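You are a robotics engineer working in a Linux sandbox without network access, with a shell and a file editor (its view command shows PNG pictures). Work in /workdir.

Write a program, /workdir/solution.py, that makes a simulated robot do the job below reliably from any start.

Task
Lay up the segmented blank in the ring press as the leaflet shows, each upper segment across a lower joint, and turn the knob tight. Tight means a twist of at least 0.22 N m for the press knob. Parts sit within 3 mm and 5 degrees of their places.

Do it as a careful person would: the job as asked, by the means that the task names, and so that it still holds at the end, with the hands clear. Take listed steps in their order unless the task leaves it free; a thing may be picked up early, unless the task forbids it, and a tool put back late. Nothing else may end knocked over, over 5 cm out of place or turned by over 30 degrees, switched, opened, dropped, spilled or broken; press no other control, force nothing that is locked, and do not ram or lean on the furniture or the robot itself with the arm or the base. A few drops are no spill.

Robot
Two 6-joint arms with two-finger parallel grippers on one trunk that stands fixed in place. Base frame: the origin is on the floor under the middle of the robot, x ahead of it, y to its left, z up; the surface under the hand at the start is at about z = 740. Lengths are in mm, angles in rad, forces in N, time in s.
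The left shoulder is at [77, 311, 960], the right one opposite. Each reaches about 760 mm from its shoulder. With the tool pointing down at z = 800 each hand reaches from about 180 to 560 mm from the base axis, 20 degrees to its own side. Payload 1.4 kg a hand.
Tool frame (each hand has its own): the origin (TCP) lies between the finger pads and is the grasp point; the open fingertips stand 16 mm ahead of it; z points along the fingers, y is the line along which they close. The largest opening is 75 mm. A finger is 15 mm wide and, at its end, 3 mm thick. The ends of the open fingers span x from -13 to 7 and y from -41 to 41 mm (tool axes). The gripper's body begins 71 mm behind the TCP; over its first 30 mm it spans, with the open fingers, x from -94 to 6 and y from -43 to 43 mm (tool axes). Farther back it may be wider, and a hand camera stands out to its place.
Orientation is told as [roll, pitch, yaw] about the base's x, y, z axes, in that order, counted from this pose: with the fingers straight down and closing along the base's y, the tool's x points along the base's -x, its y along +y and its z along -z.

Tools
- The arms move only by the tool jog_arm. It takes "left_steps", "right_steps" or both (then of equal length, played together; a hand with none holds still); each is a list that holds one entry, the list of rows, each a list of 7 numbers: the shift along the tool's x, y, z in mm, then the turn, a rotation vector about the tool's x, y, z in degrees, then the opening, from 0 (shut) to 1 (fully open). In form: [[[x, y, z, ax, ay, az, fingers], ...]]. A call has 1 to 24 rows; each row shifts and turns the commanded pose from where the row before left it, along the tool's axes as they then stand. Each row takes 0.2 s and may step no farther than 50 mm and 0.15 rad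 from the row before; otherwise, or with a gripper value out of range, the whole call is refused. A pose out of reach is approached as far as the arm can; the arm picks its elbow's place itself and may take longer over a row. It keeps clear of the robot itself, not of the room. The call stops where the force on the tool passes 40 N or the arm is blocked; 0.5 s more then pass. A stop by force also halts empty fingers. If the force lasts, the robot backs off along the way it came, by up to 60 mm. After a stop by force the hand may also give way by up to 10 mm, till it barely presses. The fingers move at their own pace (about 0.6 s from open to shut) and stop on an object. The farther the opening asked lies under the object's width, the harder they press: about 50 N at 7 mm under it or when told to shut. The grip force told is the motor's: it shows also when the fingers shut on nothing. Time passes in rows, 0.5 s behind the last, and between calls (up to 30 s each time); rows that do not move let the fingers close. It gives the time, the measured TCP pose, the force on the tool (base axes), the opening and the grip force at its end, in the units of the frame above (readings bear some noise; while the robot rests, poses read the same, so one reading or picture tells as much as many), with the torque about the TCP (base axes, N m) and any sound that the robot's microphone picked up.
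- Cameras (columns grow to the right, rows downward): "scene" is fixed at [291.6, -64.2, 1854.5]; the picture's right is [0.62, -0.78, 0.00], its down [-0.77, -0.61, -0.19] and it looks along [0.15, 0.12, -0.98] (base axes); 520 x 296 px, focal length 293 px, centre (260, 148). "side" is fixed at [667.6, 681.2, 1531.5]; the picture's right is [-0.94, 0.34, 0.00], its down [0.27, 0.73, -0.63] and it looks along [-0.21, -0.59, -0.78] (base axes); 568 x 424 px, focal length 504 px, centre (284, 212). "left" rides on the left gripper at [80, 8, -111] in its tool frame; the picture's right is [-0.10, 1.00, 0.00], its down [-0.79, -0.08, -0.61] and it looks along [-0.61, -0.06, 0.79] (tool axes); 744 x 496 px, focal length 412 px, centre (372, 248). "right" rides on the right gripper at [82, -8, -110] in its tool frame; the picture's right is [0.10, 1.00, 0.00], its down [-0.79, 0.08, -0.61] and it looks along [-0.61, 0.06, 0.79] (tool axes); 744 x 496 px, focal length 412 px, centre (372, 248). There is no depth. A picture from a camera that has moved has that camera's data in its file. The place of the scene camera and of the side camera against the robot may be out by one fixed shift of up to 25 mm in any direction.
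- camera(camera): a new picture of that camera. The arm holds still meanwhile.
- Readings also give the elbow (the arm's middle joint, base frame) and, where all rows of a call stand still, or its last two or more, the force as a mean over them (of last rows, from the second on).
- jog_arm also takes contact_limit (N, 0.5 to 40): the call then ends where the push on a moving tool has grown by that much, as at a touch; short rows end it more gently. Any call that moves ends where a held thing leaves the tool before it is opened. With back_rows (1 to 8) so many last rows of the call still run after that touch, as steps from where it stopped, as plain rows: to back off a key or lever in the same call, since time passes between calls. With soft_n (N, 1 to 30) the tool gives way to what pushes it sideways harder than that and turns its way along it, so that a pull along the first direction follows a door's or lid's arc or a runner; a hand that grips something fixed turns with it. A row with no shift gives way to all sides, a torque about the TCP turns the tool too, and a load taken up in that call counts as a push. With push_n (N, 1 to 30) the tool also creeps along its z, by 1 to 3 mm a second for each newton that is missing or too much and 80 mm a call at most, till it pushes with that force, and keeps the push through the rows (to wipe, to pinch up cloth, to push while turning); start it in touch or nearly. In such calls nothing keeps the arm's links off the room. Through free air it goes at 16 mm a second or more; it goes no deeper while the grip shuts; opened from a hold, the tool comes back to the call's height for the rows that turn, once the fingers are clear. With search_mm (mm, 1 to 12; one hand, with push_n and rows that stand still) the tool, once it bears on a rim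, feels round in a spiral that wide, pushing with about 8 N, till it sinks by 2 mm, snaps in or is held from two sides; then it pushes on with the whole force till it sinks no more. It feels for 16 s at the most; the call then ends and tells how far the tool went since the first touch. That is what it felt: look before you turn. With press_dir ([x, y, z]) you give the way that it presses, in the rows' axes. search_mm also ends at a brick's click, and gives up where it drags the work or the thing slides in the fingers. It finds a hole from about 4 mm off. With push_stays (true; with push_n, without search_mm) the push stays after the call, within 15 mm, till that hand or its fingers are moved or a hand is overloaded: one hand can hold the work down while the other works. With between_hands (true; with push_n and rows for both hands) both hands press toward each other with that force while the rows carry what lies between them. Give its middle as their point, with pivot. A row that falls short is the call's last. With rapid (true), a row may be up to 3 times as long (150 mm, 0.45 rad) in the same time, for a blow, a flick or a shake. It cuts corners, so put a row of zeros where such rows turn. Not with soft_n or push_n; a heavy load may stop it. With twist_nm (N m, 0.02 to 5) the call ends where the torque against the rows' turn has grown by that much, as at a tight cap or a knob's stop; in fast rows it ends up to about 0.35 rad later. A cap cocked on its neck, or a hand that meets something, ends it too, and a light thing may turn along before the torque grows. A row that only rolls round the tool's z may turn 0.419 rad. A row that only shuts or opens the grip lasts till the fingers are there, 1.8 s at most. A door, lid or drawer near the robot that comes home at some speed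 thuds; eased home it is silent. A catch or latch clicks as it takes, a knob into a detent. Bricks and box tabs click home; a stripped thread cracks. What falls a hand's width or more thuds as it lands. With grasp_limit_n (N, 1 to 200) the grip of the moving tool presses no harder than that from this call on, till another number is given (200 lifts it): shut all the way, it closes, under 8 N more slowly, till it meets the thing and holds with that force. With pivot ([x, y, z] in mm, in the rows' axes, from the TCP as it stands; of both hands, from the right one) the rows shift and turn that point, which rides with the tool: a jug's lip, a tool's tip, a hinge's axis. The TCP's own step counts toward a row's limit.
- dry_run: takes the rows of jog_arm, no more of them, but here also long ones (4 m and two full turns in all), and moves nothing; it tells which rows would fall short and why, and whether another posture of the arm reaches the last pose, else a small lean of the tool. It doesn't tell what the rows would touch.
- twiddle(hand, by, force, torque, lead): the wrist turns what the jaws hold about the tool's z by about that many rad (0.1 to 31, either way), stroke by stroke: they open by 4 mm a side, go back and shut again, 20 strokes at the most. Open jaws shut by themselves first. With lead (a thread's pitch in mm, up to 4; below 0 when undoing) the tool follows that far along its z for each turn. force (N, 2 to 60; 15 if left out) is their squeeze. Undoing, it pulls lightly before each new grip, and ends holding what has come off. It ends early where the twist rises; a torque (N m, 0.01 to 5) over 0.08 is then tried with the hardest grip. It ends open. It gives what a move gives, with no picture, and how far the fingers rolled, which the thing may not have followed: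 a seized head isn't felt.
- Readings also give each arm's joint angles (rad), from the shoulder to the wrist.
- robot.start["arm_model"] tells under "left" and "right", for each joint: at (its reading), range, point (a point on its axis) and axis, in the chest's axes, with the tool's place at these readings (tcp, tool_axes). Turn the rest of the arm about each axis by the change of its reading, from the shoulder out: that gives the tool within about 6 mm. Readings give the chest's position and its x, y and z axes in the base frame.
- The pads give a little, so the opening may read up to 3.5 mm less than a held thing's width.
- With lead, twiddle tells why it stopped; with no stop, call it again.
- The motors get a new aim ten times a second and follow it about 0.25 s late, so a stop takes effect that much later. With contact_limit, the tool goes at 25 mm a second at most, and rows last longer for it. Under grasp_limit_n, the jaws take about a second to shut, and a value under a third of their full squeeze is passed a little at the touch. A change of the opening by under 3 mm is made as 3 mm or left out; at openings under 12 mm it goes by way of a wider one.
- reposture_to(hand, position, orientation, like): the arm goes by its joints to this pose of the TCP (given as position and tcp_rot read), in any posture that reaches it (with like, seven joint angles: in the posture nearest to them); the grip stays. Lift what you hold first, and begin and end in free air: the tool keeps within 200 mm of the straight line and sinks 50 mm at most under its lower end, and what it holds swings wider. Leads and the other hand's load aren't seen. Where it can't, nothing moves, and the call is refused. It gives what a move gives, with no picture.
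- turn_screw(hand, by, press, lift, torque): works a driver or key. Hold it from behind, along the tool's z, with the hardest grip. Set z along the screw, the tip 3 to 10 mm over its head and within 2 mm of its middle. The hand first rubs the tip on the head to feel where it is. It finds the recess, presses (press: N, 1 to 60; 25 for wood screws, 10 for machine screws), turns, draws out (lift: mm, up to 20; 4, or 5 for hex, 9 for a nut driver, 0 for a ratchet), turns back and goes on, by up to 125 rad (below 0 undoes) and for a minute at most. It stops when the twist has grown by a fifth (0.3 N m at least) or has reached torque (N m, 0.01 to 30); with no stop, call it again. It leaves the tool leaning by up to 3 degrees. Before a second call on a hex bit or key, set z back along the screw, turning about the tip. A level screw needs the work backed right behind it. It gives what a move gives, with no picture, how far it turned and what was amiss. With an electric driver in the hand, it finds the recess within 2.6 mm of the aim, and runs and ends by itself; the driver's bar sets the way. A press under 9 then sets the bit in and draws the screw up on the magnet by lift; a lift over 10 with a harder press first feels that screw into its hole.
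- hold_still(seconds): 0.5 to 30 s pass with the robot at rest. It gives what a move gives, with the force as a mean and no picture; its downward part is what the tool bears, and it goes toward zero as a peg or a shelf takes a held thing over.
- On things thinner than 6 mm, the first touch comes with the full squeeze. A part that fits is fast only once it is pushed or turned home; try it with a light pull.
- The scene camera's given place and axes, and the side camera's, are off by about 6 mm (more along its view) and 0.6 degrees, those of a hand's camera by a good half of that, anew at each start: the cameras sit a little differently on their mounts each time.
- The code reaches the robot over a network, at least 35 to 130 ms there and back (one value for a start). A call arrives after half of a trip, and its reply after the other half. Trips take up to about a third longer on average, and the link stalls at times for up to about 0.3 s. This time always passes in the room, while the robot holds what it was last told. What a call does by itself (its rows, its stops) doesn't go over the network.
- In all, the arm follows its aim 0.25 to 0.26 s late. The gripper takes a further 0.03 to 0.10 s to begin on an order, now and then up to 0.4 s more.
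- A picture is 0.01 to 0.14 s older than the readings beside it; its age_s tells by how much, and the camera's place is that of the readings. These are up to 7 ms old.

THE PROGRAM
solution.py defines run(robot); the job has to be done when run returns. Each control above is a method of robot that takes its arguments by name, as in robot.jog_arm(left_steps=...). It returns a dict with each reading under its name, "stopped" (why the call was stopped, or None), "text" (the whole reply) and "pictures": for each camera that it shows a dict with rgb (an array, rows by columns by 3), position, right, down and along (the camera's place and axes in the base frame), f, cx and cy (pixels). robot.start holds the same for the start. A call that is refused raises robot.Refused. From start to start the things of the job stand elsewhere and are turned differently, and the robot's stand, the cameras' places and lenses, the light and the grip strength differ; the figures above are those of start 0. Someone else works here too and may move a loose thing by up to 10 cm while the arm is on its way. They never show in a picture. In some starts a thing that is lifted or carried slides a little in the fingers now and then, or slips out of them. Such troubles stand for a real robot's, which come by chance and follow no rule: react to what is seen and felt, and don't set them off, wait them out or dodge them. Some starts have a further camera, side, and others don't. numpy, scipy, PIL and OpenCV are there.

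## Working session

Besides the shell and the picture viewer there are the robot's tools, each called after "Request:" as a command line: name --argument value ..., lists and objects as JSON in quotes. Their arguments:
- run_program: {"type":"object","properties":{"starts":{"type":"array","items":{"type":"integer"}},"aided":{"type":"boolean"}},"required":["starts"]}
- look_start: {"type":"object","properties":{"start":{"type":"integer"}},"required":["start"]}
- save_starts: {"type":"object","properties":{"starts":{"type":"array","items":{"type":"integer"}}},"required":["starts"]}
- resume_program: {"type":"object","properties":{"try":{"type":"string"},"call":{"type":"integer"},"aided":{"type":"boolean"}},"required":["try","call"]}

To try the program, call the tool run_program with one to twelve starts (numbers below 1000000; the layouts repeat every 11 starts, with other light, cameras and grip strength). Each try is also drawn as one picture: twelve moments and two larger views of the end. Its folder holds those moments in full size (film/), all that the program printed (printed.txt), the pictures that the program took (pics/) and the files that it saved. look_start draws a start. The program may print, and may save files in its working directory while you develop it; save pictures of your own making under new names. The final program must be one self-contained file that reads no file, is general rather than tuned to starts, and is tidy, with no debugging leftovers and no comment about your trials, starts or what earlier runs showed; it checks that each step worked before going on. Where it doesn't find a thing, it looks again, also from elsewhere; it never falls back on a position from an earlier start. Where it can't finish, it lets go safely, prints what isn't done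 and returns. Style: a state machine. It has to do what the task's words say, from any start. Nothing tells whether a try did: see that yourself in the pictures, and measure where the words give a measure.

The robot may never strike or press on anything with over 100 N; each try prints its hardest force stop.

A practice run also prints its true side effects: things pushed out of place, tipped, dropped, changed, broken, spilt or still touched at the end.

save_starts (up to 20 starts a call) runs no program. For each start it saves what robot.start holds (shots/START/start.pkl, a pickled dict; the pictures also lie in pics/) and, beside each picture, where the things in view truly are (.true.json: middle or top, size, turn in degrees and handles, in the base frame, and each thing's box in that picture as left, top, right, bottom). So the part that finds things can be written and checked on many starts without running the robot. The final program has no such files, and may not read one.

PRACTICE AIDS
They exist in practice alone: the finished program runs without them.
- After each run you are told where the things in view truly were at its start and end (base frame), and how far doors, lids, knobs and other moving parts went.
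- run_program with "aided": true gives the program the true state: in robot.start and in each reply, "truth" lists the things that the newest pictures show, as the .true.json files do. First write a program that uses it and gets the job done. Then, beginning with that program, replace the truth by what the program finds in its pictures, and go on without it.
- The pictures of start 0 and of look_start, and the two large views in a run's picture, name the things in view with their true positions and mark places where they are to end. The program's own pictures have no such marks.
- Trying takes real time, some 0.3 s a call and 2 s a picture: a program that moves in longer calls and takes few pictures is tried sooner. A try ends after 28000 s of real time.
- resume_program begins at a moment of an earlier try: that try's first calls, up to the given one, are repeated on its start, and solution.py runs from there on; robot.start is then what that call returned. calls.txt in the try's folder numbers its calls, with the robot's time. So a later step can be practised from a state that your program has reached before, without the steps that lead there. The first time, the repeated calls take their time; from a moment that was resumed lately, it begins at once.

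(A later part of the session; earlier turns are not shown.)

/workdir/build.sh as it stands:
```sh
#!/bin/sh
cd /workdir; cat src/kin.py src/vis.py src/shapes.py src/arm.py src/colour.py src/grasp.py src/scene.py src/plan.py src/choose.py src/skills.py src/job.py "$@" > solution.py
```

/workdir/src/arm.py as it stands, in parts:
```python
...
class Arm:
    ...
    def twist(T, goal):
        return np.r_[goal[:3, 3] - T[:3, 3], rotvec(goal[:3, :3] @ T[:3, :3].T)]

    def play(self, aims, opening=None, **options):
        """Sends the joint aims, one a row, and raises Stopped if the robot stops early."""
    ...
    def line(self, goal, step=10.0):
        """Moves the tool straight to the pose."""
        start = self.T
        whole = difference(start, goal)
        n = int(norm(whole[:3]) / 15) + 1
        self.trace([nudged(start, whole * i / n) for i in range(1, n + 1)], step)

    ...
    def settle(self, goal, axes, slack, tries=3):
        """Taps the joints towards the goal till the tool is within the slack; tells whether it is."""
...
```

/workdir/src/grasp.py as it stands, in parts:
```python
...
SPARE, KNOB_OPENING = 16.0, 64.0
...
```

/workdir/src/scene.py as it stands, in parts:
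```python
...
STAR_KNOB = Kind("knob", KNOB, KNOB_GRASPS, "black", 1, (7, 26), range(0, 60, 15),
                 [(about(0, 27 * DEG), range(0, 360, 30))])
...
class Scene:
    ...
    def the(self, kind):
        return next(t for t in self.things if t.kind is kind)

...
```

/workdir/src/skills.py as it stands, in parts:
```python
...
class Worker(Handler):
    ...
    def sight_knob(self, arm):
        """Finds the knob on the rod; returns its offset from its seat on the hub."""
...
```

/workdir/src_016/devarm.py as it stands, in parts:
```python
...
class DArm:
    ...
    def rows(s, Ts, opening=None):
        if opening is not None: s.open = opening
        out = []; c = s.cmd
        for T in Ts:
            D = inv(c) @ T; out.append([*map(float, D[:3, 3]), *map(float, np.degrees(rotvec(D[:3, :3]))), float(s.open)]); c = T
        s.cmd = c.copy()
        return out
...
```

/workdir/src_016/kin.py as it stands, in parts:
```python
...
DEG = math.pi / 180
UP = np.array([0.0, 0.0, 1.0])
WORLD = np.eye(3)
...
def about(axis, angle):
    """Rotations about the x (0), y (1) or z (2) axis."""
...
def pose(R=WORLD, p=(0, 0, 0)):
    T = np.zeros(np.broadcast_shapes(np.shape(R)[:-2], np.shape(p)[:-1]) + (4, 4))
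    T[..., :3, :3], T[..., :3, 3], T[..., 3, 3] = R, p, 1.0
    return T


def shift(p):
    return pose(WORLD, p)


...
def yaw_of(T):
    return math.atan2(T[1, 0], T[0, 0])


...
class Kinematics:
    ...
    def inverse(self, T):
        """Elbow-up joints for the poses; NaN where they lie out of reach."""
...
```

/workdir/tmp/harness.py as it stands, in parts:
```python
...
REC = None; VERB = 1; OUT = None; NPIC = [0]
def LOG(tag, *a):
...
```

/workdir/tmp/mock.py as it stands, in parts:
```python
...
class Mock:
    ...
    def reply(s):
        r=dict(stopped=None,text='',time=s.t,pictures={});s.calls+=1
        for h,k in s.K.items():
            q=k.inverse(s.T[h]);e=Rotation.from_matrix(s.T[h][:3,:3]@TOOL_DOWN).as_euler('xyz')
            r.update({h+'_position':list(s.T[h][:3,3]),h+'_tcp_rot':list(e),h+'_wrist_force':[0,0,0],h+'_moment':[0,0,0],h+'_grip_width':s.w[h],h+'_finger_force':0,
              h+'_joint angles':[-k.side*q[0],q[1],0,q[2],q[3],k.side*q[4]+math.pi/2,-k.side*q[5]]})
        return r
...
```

```bash
cd /workdir; cat > tmp/e13.py <<'E'
def PROBE(J, arm, G, start):
    if not os.getcwd().endswith(('start13', 'start21', 'start5')): return
    W, S = J.worker, J.scene; knob = S.the(STAR_KNOB)
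    def tool(turn, up=0.0): return pose(about(2, yaw_of(S.press.T) + turn * DEG), knob.p + up * UP) @ G
    for grip, bear in ((0, 0), (1, 1), (1, 14)):
        arm.line(tool(start)); offset = W.sight_knob(arm); turn = start - (start + 12 - offset[5] / DEG) % 60 + 12
        arm.line(tool(turn)); arm.settle(tool(turn), WORLD, (2, 2, 2.2, 4, 4, 5), 2)
        if grip: arm.grip(0.0)
        before = arm.T; prev = arm.q; rows = []
        for a in np.arange(1.5, 25, 1.5):
            q = arm.kin.inverse(pose(about(2, -a * DEG), knob.p - bear * UP) @ shift(-knob.p) @ before)
            q1 = arm.kin.inverse(pose(about(2, -(a + 1.5) * DEG), knob.p - bear * UP) @ shift(-knob.p) @ before)
            arm.play([q + np.sign(q1 - q) * arm.LEAD])
            f = REC.reply.get(arm.name + '_wrist_force', [0, 0, 0])
            rows.append('%.1f:%d/%d' % (-arm.twist(before, arm.T)[5] / DEG, arm.moment[2] * 100, f[2]))
            if 'crack' in REC.reply['text'] or 'click' in REC.reply['text']: LOG('SOUND', a, REC.reply['text'][-150:])
        LOG('PROBE', grip, bear, offset, *rows)
        arm.grip(KNOB_OPENING)
    LOG('PROBE end', W.sight_knob(arm))
E
./build.sh tmp/harness.py tmp/e13.py; python3 tmp/lm.py 5 8 2>&1 | tail -5; grep -E '\] +(PROBE|TROUBLE)' /tmp/mock/start[58]/log.txt | cut -c1-160 | tail
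```

```text
mock 5 t 1017 calls 439 pics 165 cpu 16
Not done: no further knob was found. Not laid: knob. The knob is not known to be tight.
mock 8 t 933 calls 361 pics 179 cpu 18
/tmp/mock/start5/log.txt:[556 960s] PROBE 0 0 [  0.    0.   -7.2  -0.   -0.  -40. ] 1.8:0/0 3.3:0/0 4.8:0/0 6.3:0/0 7.9:0/0 9.4:0/0 10.9:0/0 12.4:0/0 13.9:0/0 1
/tmp/mock/start5/log.txt:[578 985s] PROBE 1 1 [  0.    0.   -7.2  -0.   -0.  -40. ] 1.8:0/0 3.3:0/0 4.8:0/0 6.3:0/0 7.9:0/0 9.4:0/0 10.9:0/0 12.4:0/0 13.9:0/0 1
/tmp/mock/start5/log.txt:[600 1010s] PROBE 1 14 [  0.    0.   -7.2  -0.   -0.  -40. ] 1.8:0/0 3.3:0/0 4.8:0/0 6.3:0/0 7.9:0/0 9.4:0/0 10.9:0/0 12.4:0/0 13.9:0/0
/tmp/mock/start5/log.txt:[602 1011s] PROBE end [  0.    0.   -7.2  -0.   -0.  -40. ]
```

Request:
run_program --starts '[11,13,14,17,19,21]'

```text
start 11: the program ran to its end; ended at 804 s after 318 calls; force stops 0; side effects: none; picture: runs/017_start11/film.png
truly, at the start (base frame, mm): ring press middle [570.0, 0.0, 796.0], turned -90.0 degrees; walnut segment middle [418.0, -29.0, 760.0], turned -120.0 degrees; walnut segment middle [384.0, 94.0, 754.0], turned 68.0 degrees; walnut segment middle [387.0, 320.0, 755.0], turned -19.0 degrees; walnut segment middle [430.0, 248.0, 760.0], turned 124.0 degrees; walnut segment middle [525.0, -155.0, 760.0], turned -90.0 degrees; walnut segment middle [403.0, -148.0, 756.0], turned -67.0 degrees; walnut segment middle [361.0, -276.0, 751.0], turned -70.0 degrees; walnut segment middle [298.0, -349.0, 751.0], turned 155.0 degrees; maple segment middle [716.0, 44.0, 760.0], turned -98.0 degrees; maple segment middle [695.0, 149.0, 760.0], turned -34.0 degrees; maple segment middle [525.0, 395.0, 760.0], turned -92.0 degrees; maple segment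 middle [631.0, 367.0, 760.0], turned 140.0 degrees; padauk segment middle [569.0, 141.0, 760.0], turned -138.0 degrees; padauk segment middle [706.0, -80.0, 760.0], turned 172.0 degrees; padauk segment middle [525.0, -240.0, 760.0], turned -90.0 degrees
truly, at the end (base frame, mm): ring press middle [488.0, -3.0, 796.0], turned -92.0 degrees; walnut segment middle [327.0, -37.0, 751.0], turned -60.0 degrees; walnut segment middle [229.0, 146.0, 754.0], turned 78.0 degrees; walnut segment middle [385.0, 319.0, 754.0], turned -20.0 degrees; walnut segment middle [430.0, 248.0, 760.0], turned 124.0 degrees; walnut segment middle [525.0, -155.0, 760.0], turned -90.0 degrees; walnut segment middle [402.0, -148.0, 756.0], turned -69.0 degrees; walnut segment middle [361.0, -276.0, 751.0], turned -70.0 degrees; walnut segment middle [298.0, -349.0, 751.0], turned 155.0 degrees; maple segment middle [656.0, 45.0, 760.0], turned -57.0 degrees; maple segment middle [695.0, 149.0, 760.0], turned -34.0 degrees; maple segment middle [525.0, 395.0, 760.0], turned -92.0 degrees; maple segment middle [631.0, 367.0, 760.0], turned 140.0 degrees; padauk segment middle [569.0, 141.0, 760.0], turned -137.0 degrees; padauk segment middle [671.0, -131.0, 760.0], turned 175.0 degrees; padauk segment middle [525.0, -240.0, 760.0], turned -90.0 degrees
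[54 124s] TROUBLE the maple segment is not where it was
[263 661s] TROUBLE the walnut segment is out of reach
[268 670s] TROUBLE the walnut segment is out of reach
[275 688s] TROUBLE the walnut segment is out of reach
[281 708s] TROUBLE the walnut segment is out of reach
[287 727s] TROUBLE the walnut segment is out of reach
[293 743s] TROUBLE the walnut segment is out of reach
[299 756s] TROUBLE the walnut segment is out of reach
[305 769s] TROUBLE the walnut segment is out of reach
[311 783s] TROUBLE the walnut segment is out of reach
[317 796s] TROUBLE the walnut segment is out of reach
dev limit
Not done: the work took too many steps. Not laid: walnut segment, walnut segment, walnut segment, walnut segment, walnut segment, walnut segment, walnut segment, walnut segment, maple segment, maple segment, maple segment, maple segment, padauk segment, padauk segment, padauk segment, padauk segment, plate, knob. The knob is not known to be tight.

start 13: the program ran to its end; ended at 1914 s after 1107 calls; force stops 0; side effects: none; picture: runs/017_start13/film.png
truly, at the start (base frame, mm): ring press middle [573.0, 146.0, 796.0], turned -90.0 degrees; walnut segment middle [366.0, 194.0, 751.0], turned 132.0 degrees; walnut segment middle [439.0, 91.0, 760.0], turned -58.0 degrees; walnut segment middle [418.0, 531.0, 760.0], turned -115.0 degrees; walnut segment middle [321.0, 398.0, 751.0], turned 90.0 degrees; walnut segment middle [495.0, 20.0, 760.0], turned -157.0 degrees; walnut segment middle [308.0, 68.0, 751.0], turned 148.0 degrees; walnut segment middle [461.0, -153.0, 760.0], turned 56.0 degrees; walnut segment middle [445.0, -301.0, 751.0], turned 171.0 degrees; maple segment middle [703.0, 241.0, 760.0], turned 140.0 degrees;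 maple segment middle [615.0, 291.0, 760.0], turned -116.0 degrees; maple segment middle [589.0, 551.0, 759.0], turned 93.0 degrees; maple segment middle [533.0, 323.0, 760.0], turned 82.0 degrees; padauk segment middle [707.0, 53.0, 760.0], turned -1.0 degrees; padauk segment middle [593.0, -27.0, 760.0], turned 141.0 degrees; padauk segment middle [528.0, -94.0, 760.0], turned -90.0 degrees
truly, at the end (base frame, mm): ring press middle [489.0, 99.0, 796.0], turned -90.0 degrees; walnut segment middle [437.0, 98.0, 772.0], turned 90.0 degrees; walnut segment middle [526.0, 136.0, 772.0], turned -45.0 degrees; walnut segment middle [453.0, 62.0, 772.0], turned 135.0 degrees; walnut segment middle [542.0, 99.0, 772.0], turned -90.0 degrees; walnut segment middle [490.0, 151.0, 772.0], turned 0.0 degrees; walnut segment middle [526.0, 62.0, 772.0], turned -135.0 degrees; walnut segment middle [452.0, 137.0, 772.0], turned 45.0 degrees; walnut segment middle [490.0, 47.0, 772.0], turned -180.0 degrees; maple segment middle [470.0, 274.0, 760.0], turned -105.0 degrees; maple segment middle [441.0, 77.0, 794.0], turned 113.0 degrees; maple segment middle [537.0, 115.0, 794.0], turned -67.0 degrees; maple segment middle [544.0, 334.0, 760.0], turned -151.0 degrees; padauk segment middle [698.0, 111.0, 760.0], turned -28.0 degrees; padauk segment middle [593.0, -27.0, 760.0], turned 141.0 degrees; padauk segment middle [528.0, -94.0, 760.0], turned -90.0 degrees
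[555 939s] TROUBLE something is in the way of the maple segment
[589 990s] TROUBLE the maple segment on the press cannot be grasped
[606 1038s] TROUBLE the maple segment on the press cannot be grasped
[613 1076s] TROUBLE the maple segment is not where it was
[683 1211s] TROUBLE something is in the way of the maple segment
[803 1413s] TROUBLE something is in the way of the maple segment
[885 1562s] TROUBLE something is in the way of the maple segment
[911 1621s] TROUBLE something is in the way of the maple segment
[1007 1751s] TROUBLE something is in the way of the maple segment
[1022 1791s] TROUBLE the maple segment is not where it was
dev limit
Not done: the work took too many steps. Not laid: maple segment, maple segment, padauk segment, padauk segment, padauk segment, padauk segment, plate, knob. The knob is not known to be tight.

start 14: the program ran to its end; ended at 1940 s after 1092 calls; force stops 0; side effects: none; picture: runs/017_start14/film.png
truly, at the start (base frame, mm): ring press middle [570.0, 150.0, 796.0], turned -90.0 degrees; walnut segment middle [395.0, 295.0, 755.0], turned 126.0 degrees; walnut segment middle [433.0, 218.0, 760.0], turned -33.0 degrees; walnut segment middle [307.0, 490.0, 751.0], turned 171.0 degrees; walnut segment middle [366.0, 379.0, 751.0], turned 154.0 degrees; walnut segment middle [433.0, 56.0, 760.0], turned -41.0 degrees; walnut segment middle [358.0, 38.0, 751.0], turned -94.0 degrees; walnut segment middle [463.0, -176.0, 760.0], turned -80.0 degrees; walnut segment middle [444.0, -257.0, 758.0], turned -65.0 degrees; maple segment middle [664.0, 275.0, 760.0], turned 159.0 degrees; maple segment middle [566.0, 319.0, 760.0], turned 162.0 degrees; maple segment middle [614.0, 520.0, 760.0],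 turned 108.0 degrees; maple segment middle [614.0, 398.0, 760.0], turned -74.0 degrees; padauk segment middle [711.0, 153.0, 760.0], turned 89.0 degrees; padauk segment middle [707.0, 50.0, 760.0], turned -175.0 degrees; padauk segment middle [535.0, -168.0, 760.0], turned 68.0 degrees
truly, at the end (base frame, mm): ring press middle [502.0, 111.0, 796.0], turned -89.0 degrees; walnut segment middle [450.0, 110.0, 772.0], turned 91.0 degrees; walnut segment middle [554.0, 111.0, 772.0], turned -89.0 degrees; walnut segment middle [466.0, 73.0, 772.0], turned 136.0 degrees; walnut segment middle [503.0, 58.0, 772.0], turned -179.0 degrees; walnut segment middle [540.0, 74.0, 772.0], turned -134.0 degrees; walnut segment middle [539.0, 147.0, 772.0], turned -44.0 degrees; walnut segment middle [502.0, 163.0, 772.0], turned 1.0 degrees; walnut segment middle [466.0, 147.0, 772.0], turned 46.0 degrees; maple segment middle [523.0, 64.0, 794.0], turned -157.0 degrees; maple segment middle [455.0, 89.0, 794.0], turned 114.0 degrees; maple segment middle [483.0, 159.0, 794.0], turned 23.0 degrees; maple segment middle [260.0, -229.0, 751.0], turned -65.0 degrees; padauk segment middle [711.0, 153.0, 760.0], turned 89.0 degrees; padauk segment middle [677.0, -48.0, 760.0], turned -170.0 degrees; padauk segment middle [535.0, -168.0, 760.0], turned 68.0 degrees
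[89 195s] TROUBLE the padauk segment is not where it was
[232 533s] TROUBLE the padauk segment is not where it was
[673 1258s] TROUBLE something is in the way of the maple segment
[702 1322s] TROUBLE something is in the way of the maple segment
[951 1689s] TROUBLE something is in the way of the maple segment
[1033 1814s] TROUBLE the maple segment is not where it was
[1047 1840s] TROUBLE the fingers missed the maple segment
[1062 1878s] TROUBLE the fingers missed the maple segment
dev limit
Not done: the work took too many steps. Not laid: maple segment, padauk segment, padauk segment, padauk segment, padauk segment, plate, knob. The knob is not known to be tight.

start 17: the program ran to its end; ended at 1919 s after 1235 calls; force stops 0; side effects: none; picture: runs/017_start17/film.png
truly, at the start (base frame, mm): ring press middle [570.0, 50.0, 796.0], turned -90.0 degrees; walnut segment middle [432.0, -53.0, 760.0], turned 119.0 degrees; walnut segment middle [455.0, 205.0, 760.0], turned -90.0 degrees; walnut segment middle [369.0, 340.0, 751.0], turned 147.0 degrees; walnut segment middle [403.0, 448.0, 757.0], turned 128.0 degrees; walnut segment middle [428.0, 130.0, 760.0], turned -31.0 degrees; walnut segment middle [357.0, 35.0, 751.0], turned -109.0 degrees; walnut segment middle [434.0, -214.0, 760.0], turned 118.0 degrees; walnut segment middle [493.0, -369.0, 755.0], turned 21.0 degrees; maple segment middle [714.0, 235.0, 760.0], turned -118.0 degrees; maple segment middle [620.0, 257.0, 760.0], turned 149.0 degrees; maple segment middle [544.0, 280.0, 760.0], turned -27.0 degrees; maple segment middle [579.0, 347.0, 760.0], turned -97.0 degrees; padauk segment middle [671.0, -130.0, 760.0], turned 88.0 degrees; padauk segment middle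 [706.0, 47.0, 760.0], turned 164.0 degrees; padauk segment middle [527.0, -153.0, 760.0], turned -101.0 degrees
truly, at the end (base frame, mm): ring press middle [500.0, 49.0, 796.0], turned -88.0 degrees; walnut segment middle [502.0, -4.0, 772.0], turned -178.0 degrees; walnut segment middle [535.0, 87.0, 772.0], turned -43.0 degrees; walnut segment middle [448.0, 46.0, 772.0], turned 92.0 degrees; walnut segment middle [462.0, 85.0, 772.0], turned 47.0 degrees; walnut segment middle [499.0, 101.0, 772.0], turned 2.0 degrees; walnut segment middle [552.0, 51.0, 772.0], turned -88.0 degrees; walnut segment middle [538.0, 13.0, 772.0], turned -133.0 degrees; walnut segment middle [464.0, 10.0, 772.0], turned 137.0 degrees; maple segment middle [548.0, 68.0, 794.0], turned -66.0 degrees; maple segment middle [452.0, 26.0, 794.0], turned 114.0 degrees; maple segment middle [478.0, 98.0, 794.0], turned 24.0 degrees; maple segment middle [246.0, -496.0, 751.0], turned -156.0 degrees; padauk segment middle [671.0, -130.0, 760.0], turned 88.0 degrees; padauk segment middle [471.0, 204.0, 760.0], turned 150.0 degrees; padauk segment middle [527.0, -153.0, 760.0], turned -101.0 degrees
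[1004 1556s] TROUBLE something is in the way of the maple segment
[1020 1599s] TROUBLE the maple segment is not where it was
[1026 1617s] TROUBLE the maple segment on the press cannot be grasped
dev limit
Not done: the work took too many steps. Not laid: maple segment, padauk segment, padauk segment, padauk segment, padauk segment, plate, knob. The knob is not known to be tight.

start 19: the program ran to its end; ended at 803 s after 331 calls; force stops 0; side effects: none; picture: runs/017_start19/film.png
truly, at the start (base frame, mm): ring press middle [570.0, -50.0, 796.0], turned -90.0 degrees; walnut segment middle [434.0, -9.0, 760.0], turned -101.0 degrees; walnut segment middle [339.0, 91.0, 751.0], turned 126.0 degrees; walnut segment middle [348.0, 303.0, 751.0], turned 25.0 degrees; walnut segment middle [459.0, 374.0, 754.0], turned -4.0 degrees; walnut segment middle [525.0, -205.0, 760.0], turned -90.0 degrees; walnut segment middle [393.0, -122.0, 751.0], turned 110.0 degrees; walnut segment middle [294.0, -342.0, 751.0], turned 107.0 degrees; walnut segment middle [464.0, -441.0, 760.0], turned 102.0 degrees; maple segment middle [698.0, 91.0, 760.0], turned -76.0 degrees; maple segment middle [578.0, 111.0, 760.0], turned 39.0 degrees; maple segment middle [557.0, 204.0, 760.0], turned -18.0 degrees; maple segment middle [621.0, 323.0, 760.0], turned 140.0 degrees; padauk segment middle [740.0, -106.0, 754.0], turned -91.0 degrees; padauk segment middle [689.0, -217.0, 760.0], turned 80.0 degrees; padauk segment middle [525.0, -290.0, 760.0], turned -90.0 degrees
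truly, at the end (base frame, mm): ring press middle [500.0, -72.0, 796.0], turned -90.0 degrees; walnut segment middle [337.0, -12.0, 751.0], turned -136.0 degrees; walnut segment middle [339.0, 91.0, 751.0], turned 126.0 degrees; walnut segment middle [348.0, 303.0, 751.0], turned 25.0 degrees; walnut segment middle [453.0, 367.0, 754.0], turned 0.0 degrees; walnut segment middle [525.0, -205.0, 760.0], turned -90.0 degrees; walnut segment middle [355.0, -150.0, 751.0], turned -166.0 degrees; walnut segment middle [294.0, -342.0, 751.0], turned 107.0 degrees; walnut segment middle [464.0, -441.0, 760.0], turned 102.0 degrees; maple segment middle [694.0, 174.0, 760.0], turned -81.0 degrees; maple segment middle [578.0, 111.0, 760.0], turned 39.0 degrees; maple segment middle [557.0, 204.0, 760.0], turned -18.0 degrees; maple segment middle [621.0, 323.0, 760.0], turned 140.0 degrees; padauk segment middle [738.0, -92.0, 754.0], turned -85.0 degrees; padauk segment middle [689.0, -217.0, 760.0], turned 80.0 degrees; padauk segment middle [525.0, -290.0, 760.0], turned -90.0 degrees
[68 148s] TROUBLE the walnut segment is not where it was
[104 219s] TROUBLE the maple segment is not where it was
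[124 274s] TROUBLE the padauk segment is not where it was
[147 335s] TROUBLE the padauk segment is not where it was
[181 413s] TROUBLE the padauk segment is not where it was
[198 457s] TROUBLE the padauk segment is not where it was
[226 526s] TROUBLE the padauk segment is not where it was
[242 573s] TROUBLE the padauk segment is not where it was
[289 699s] TROUBLE the padauk segment is not where it was
[311 754s] TROUBLE the padauk segment is not where it was
[329 796s] TROUBLE the padauk segment is not where it was
dev limit
Not done: the work took too many steps. Not laid: walnut segment, walnut segment, walnut segment, walnut segment, walnut segment, walnut segment, walnut segment, walnut segment, maple segment, maple segment, maple segment, maple segment, padauk segment, padauk segment, padauk segment, padauk segment, plate, knob. The knob is not known to be tight.

start 21: the program ran to its end; ended at 1910 s after 1215 calls; force stops 0; side effects: none; picture: runs/017_start21/film.png
truly, at the start (base frame, mm): ring press middle [570.0, 50.0, 796.0], turned -90.0 degrees; walnut segment middle [444.0, 99.0, 760.0], turned 66.0 degrees; walnut segment middle [446.0, -56.0, 760.0], turned -83.0 degrees; walnut segment middle [374.0, 334.0, 751.0], turned 97.0 degrees; walnut segment middle [437.0, 284.0, 760.0], turned 37.0 degrees; walnut segment middle [418.0, 26.0, 760.0], turned 172.0 degrees; walnut segment middle [343.0, -4.0, 751.0], turned -26.0 degrees; walnut segment middle [307.0, -265.0, 751.0], turned 67.0 degrees; walnut segment middle [460.0, -388.0, 751.0], turned 144.0 degrees; maple segment middle [695.0, 89.0, 760.0], turned -84.0 degrees; maple segment middle [667.0, 222.0, 760.0], turned -72.0 degrees; maple segment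 middle [609.0, 438.0, 760.0], turned 95.0 degrees; maple segment middle [532.0, 184.0, 760.0], turned 7.0 degrees; padauk segment middle [705.0, 14.0, 760.0], turned 140.0 degrees; padauk segment middle [595.0, -105.0, 760.0], turned -90.0 degrees; padauk segment middle [525.0, -190.0, 760.0], turned -90.0 degrees
truly, at the end (base frame, mm): ring press middle [501.0, 56.0, 796.0], turned -91.0 degrees; walnut segment middle [463.0, 20.0, 772.0], turned 134.0 degrees; walnut segment middle [501.0, 4.0, 772.0], turned 179.0 degrees; walnut segment middle [502.0, 108.0, 772.0], turned -1.0 degrees; walnut segment middle [553.0, 56.0, 772.0], turned -91.0 degrees; walnut segment middle [449.0, 58.0, 772.0], turned 89.0 degrees; walnut segment middle [539.0, 93.0, 772.0], turned -46.0 degrees; walnut segment middle [466.0, 94.0, 772.0], turned 44.0 degrees; walnut segment middle [538.0, 19.0, 772.0], turned -136.0 degrees; maple segment middle [550.0, 74.0, 794.0], turned -68.0 degrees; maple segment middle [521.0, 6.0, 794.0], turned -159.0 degrees; maple segment middle [453.0, 36.0, 794.0], turned 114.0 degrees; maple segment middle [483.0, 104.0, 794.0], turned 19.0 degrees; padauk segment middle [659.0, -54.0, 760.0], turned 117.0 degrees; padauk segment middle [595.0, -105.0, 760.0], turned -90.0 degrees; padauk segment middle [525.0, -190.0, 760.0], turned -90.0 degrees
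[165 314s] TROUBLE the walnut segment is held in a way that leaves the hand no room
[992 1581s] TROUBLE something is in the way of the maple segment
dev limit
Not done: the work took too many steps. Not laid: maple segment, padauk segment, padauk segment, padauk segment, padauk segment, plate, knob. The knob is not known to be tight.
```

```bash
cd /workdir; ls; wc -l src/*.py; cat build.sh; cat tmp/lg.sh
```

```text
build.sh
pics
runs
shots
solution.py
src
src_015
src_016
start0
tmp
   202 src/arm.py
   249 src/choose.py
    69 src/colour.py
    63 src/devarm.py
    34 src/grasp.py
   234 src/job.py
   154 src/kin.py
   123 src/plan.py
   350 src/scene.py
    96 src/shapes.py
   546 src/skills.py
   289 src/vis.py
  2409 total
#!/bin/sh
cd /workdir; cat src/kin.py src/vis.py src/shapes.py src/arm.py src/colour.py src/grasp.py src/scene.py src/plan.py src/choose.py src/skills.py src/job.py "$@" > solution.py
#!/bin/sh
# lg.sh run [regex] : upper-case lines of a log
grep -E "^\[[0-9]+ [0-9]+s\] +(${2:-[A-Z]})" /workdir/runs/$1/log.txt | cut -c1-${3:-130}
```

```bash
cd /workdir; cat src/job.py
```

```text
# --------------------------------------------------------------------------- the job

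class Job:
    """The state machine: each state does its part and returns the next state, or None at the end."""
    MOST_STATES, MOST_FAILURES, MOST_SEARCHES = 500, 12, 27

    def __init__(self, worker):
        self.worker, self.scene = worker, worker.scene
        self.planner = Planner(self.scene)
        self.transfer, self.press_goal = None, None
        self.inspected, self.tight, self.undone = set(), False, "the work took too many steps"
        self.calibrations = self.searches = self.troubles_in_a_row = 0
        self.spot = np.array([570, 0, MAT_Z])

    def run(self, state):
        for _ in range(self.MOST_STATES):
            if state is None:
                break
            try:
                LOG("state", state.__name__)
                state = state()
                self.troubles_in_a_row = 0
            except Trouble as trouble:
                LOG("TROUBLE", trouble)
                self.troubles_in_a_row += 1
                state = self.recover if self.troubles_in_a_row < 6 else self.give_up(trouble)
            if STOP(self): break  # dev
        self.finish()

    def give_up(self, why):
        self.undone = why

    def calibrate(self):
        self.calibrations += 1
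        if self.worker.calibrate() or self.calibrations > 3:
            return self.survey if self.scene.press is not None else self.give_up("the press was not found")
        return self.calibrate

    def survey(self):
        self.worker.survey()
        LOG("FOUND", len(self.scene.things), [k.name for k in self.scene.missing()])
        return self.choose

    def search(self):
        """Looks on the press, or where the table has been seen least."""
        self.searches += 1
        if self.searches % 3 == 0:
            self.worker.look_over_press(self.scene.arms[self.searches % 2])
        else:
            self.worker.look_over(self.scene.least_seen(self.spot), vary=1.0)
        LOG("SEARCH", [k.name for k in self.scene.missing()])
        return self.choose

    def choose(self):
        """Decides what has to be done next."""
        save(self.worker, self)  # dev
        scene, planner = self.scene, self.planner
        self.transfer, seats = None, scene.next_seats()
        if not seats:
            return self.tighten
        for thing in [scene.press, *scene.things]:
            if thing.failures > self.MOST_FAILURES:
                return self.give_up(f"the {thing.kind.name} could not be handled")
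        kind = seats[0].kind
        things = [t for t in scene.loose if t.kind is kind]
        if not scene.missing():
            self.searches = 0
        elif self.searches < (self.MOST_SEARCHES // 3 if things else self.MOST_SEARCHES):
            return self.search
        if not things:
            return self.give_up(f"no further {kind.name} was found")
        if scene.strays:
            return self.bring([max(scene.strays, key=lambda t: t.p[2] - 5 * t.failures)], seats)
        if kind in (MAPLE, PADAUK, TOP_PLATE) and kind not in self.inspected and not any(t.kind is kind for t in scene.laid):
            return self.inspect
        if self.press_goal is None and planner.press_ease(scene.press.T[None])[0] < 12 - 2 * scene.press.failures:
            self.press_goal = planner.working_pose()
        if self.press_goal is not None:
            blockers = planner.blockers(self.press_goal)
            return self.shift_aside(blockers[0]) if blockers else self.draw_press
        for thing in scene.loose:
            if thing.failures < self.MOST_FAILURES / 2 and planner.handiness(thing, thing.T) < 0.3:
                return self.shift_aside(thing)
        return self.bring(things, seats)

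    def bring(self, things, seats):
        """Has one of the things laid in one of the seats, or else put where it can be taken from."""
        ready = [t for t in things if t.kind is seats[0].kind and t.upright]
        self.transfer = self.planner.direct(ready, seats) if ready else None
        if self.transfer is not None:
            return self.pick
        return self.shift_aside(min(things, key=lambda t: norm(t.p - self.scene.press.p) + 100 * t.failures))

    def staging(self, thing, begun=None):
        scene = self.scene
        seats = next(step for step in [scene.next_seats(), *map(scene.open_seats, LEAFLET)] if step and step[0].kind is thing.kind)
        return self.planner.staging(thing, seats, scene.press.T if self.press_goal is None else self.press_goal, begun)

    def shift_aside(self, thing):
        """Has the thing put on a free spot; it is raked if it has to topple or cannot be grasped."""
        thing.failures += 0.5
        astray = thing in self.scene.strays
        self.transfer = self.staging(thing) if thing.upright or astray else None
        if self.transfer is not None:
            return self.pick
        self.transfer, self.spot = Transfer(thing), thing.p
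        if astray and self.scene.press.failures < self.MOST_FAILURES / 3:
            self.scene.press.failures += 1
            raise Trouble(f"the {thing.kind.name} on the press cannot be grasped")
        return self.rake

    def pick(self):
        transfer = self.transfer
        self.spot = transfer.thing.p
        LOG("pick", transfer.thing.kind.name[:3], transfer.thing.p.round(), transfer.arm.name, transfer.grasp, transfer.seat and SEATS.index(transfer.seat))
        self.worker.pick(transfer.arm, transfer.thing, transfer.grasp)
        if transfer.seat is None:
            return self.put_down
        return {TOP_PLATE: self.lay_plate, STAR_KNOB: self.start_knob}.get(transfer.thing.kind, self.lay_segment)

    def put_down(self):
        transfer = self.transfer
        self.spot = transfer.T[:3, 3]
        self.worker.put_down(transfer.arm, transfer.T @ transfer.grasps.T[transfer.grasp], transfer.T @ transfer.in_stance)
        LOG("STAGED", transfer.thing.kind.name[:3], transfer.thing.p.round())
        return self.choose

    def lay_segment(self):
        self.inspected.clear()
        self.spot = self.scene.press.p
        self.worker.lay_segment(self.transfer.arm, self.transfer.seat)
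        return self.choose

    def inspect(self):
        if self.worker.inspect(max(t.seat.layer for t in self.scene.laid)):
            self.inspected.add(self.scene.next_seats()[0].kind)
        return self.choose

    def lay_plate(self):
        arm, seat = self.transfer.arm, self.transfer.seat
        self.spot = self.scene.press.p
        self.worker.lay_plate(arm, seat, self.planner.best_turn(arm, seat))
        return self.choose

    def start_knob(self):
        arm, seat = self.transfer.arm, self.transfer.seat
        start, length, _ = self.planner.swing(arm, inv(arm.in_hand), seat.travel + 22)
        if not length:
            raise Trouble("the knob is held in a way that does not reach the rod")
        self.spot = self.scene.press.p
        self.worker.start_knob(arm, seat, start, length)
        return self.choose

    def tighten(self):
        knob = self.scene.the(STAR_KNOB)
        self.transfer, self.spot = Transfer(knob), self.scene.press.p
        arm, G, start, length = self.planner.knob_stroke()
        if not length or knob.failures > self.MOST_FAILURES:
            return self.give_up("the knob could not be turned")
        self.tight = self.worker.tighten(arm, G, start, length)
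        LOG("TIGHT", self.tight)
        PROBE(self, arm, G, start)  # dev
        return None if self.tight else self.give_up("the knob does not get tight")

    def rake(self):
        thing = self.transfer.thing
        plan = self.planner.rake(thing)
        if plan is None:
            raise Trouble(f"the {thing.kind.name} is out of reach")
        before = thing.p  # dev
        LOG("RAKE", thing.kind.name[:3], thing.p.round(), round(tilt_of(thing.T) / DEG), plan[0].name, plan[2][:2].round(), round(tilt_of(plan[1]) / DEG))
        self.worker.rake(thing, *plan)
        self.worker.look_over(thing.p, 30, vary=0.5)
        LOG("  NOW", *[(t.p - before, round(tilt_of(t.T) / DEG)) for t in self.scene.loose if t.kind is thing.kind and norm(t.p - thing.p) < 80])
        return self.choose

    def draw_press(self):
        self.transfer, self.press_goal = self.planner.rod_grasp(self.press_goal), None
        self.spot = self.scene.press.p
        self.scene.press.failures += 1
        if self.transfer is None:
            raise Trouble("the press is out of reach")
        self.worker.draw_press(self.transfer.arm, self.transfer.grasp, self.transfer.T)
        return self.choose

    def recover(self):
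        """After any trouble: frees the hands and looks again at the press and at the place of the trouble."""
        scene, worker, transfer = self.scene, self.worker, self.transfer
        if scene.press is None:
            return self.calibrate
        if transfer is not None:
            transfer.thing.failures += 1
        for arm in scene.arms:
            if arm.held is not None and arm.width < 12:
                LOG("LOST", arm.held.kind.name)
                scene.forget([arm.held])
                self.spot, arm.held = arm.T[:3, 3] * (1, 1, 0) + MAT_Z * UP, None
                scene.unseen[:] = 1.0
            worker.clear(arm)
        if transfer is not None and transfer.arm is not None and transfer.arm.held is not None:
            if self.staging(transfer.thing, transfer) is None:
                return self.give_up(f"there is no room to put the {transfer.thing.kind.name} down")
            return self.put_back
        return self.look_again

    def put_back(self):
        self.put_down()
        return self.look_again

    def look_again(self):
        scene = self.scene
        self.transfer, self.searches = None, 0
        self.inspected.clear()
        scene.forget(scene.strays)
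        if norm((self.spot - scene.press.p)[:2]) > 90:
            self.worker.look_over(self.spot, 35, vary=1.0)
        self.worker.look_over_press(scene.arms[self.worker.random.integers(2)])
        return self.choose

    def finish(self):
        """Takes the hands away, empty, and tells what is not done."""
        for arm in self.scene.arms:
            try:
                self.worker.clear(arm)
                if arm.held is not None:
                    self.worker.set_aside(arm)
                self.worker.park(arm)
            except Trouble as trouble:
                print(f"The {arm.name} hand is not clear: {trouble}.")
        if not self.tight:
            left = [seat.kind.name for step in LEAFLET for seat in self.scene.open_seats(step)]
            print(f"Not done: {self.undone}. Not laid: {', '.join(left) or 'nothing'}. The knob is not known to be tight.")
```

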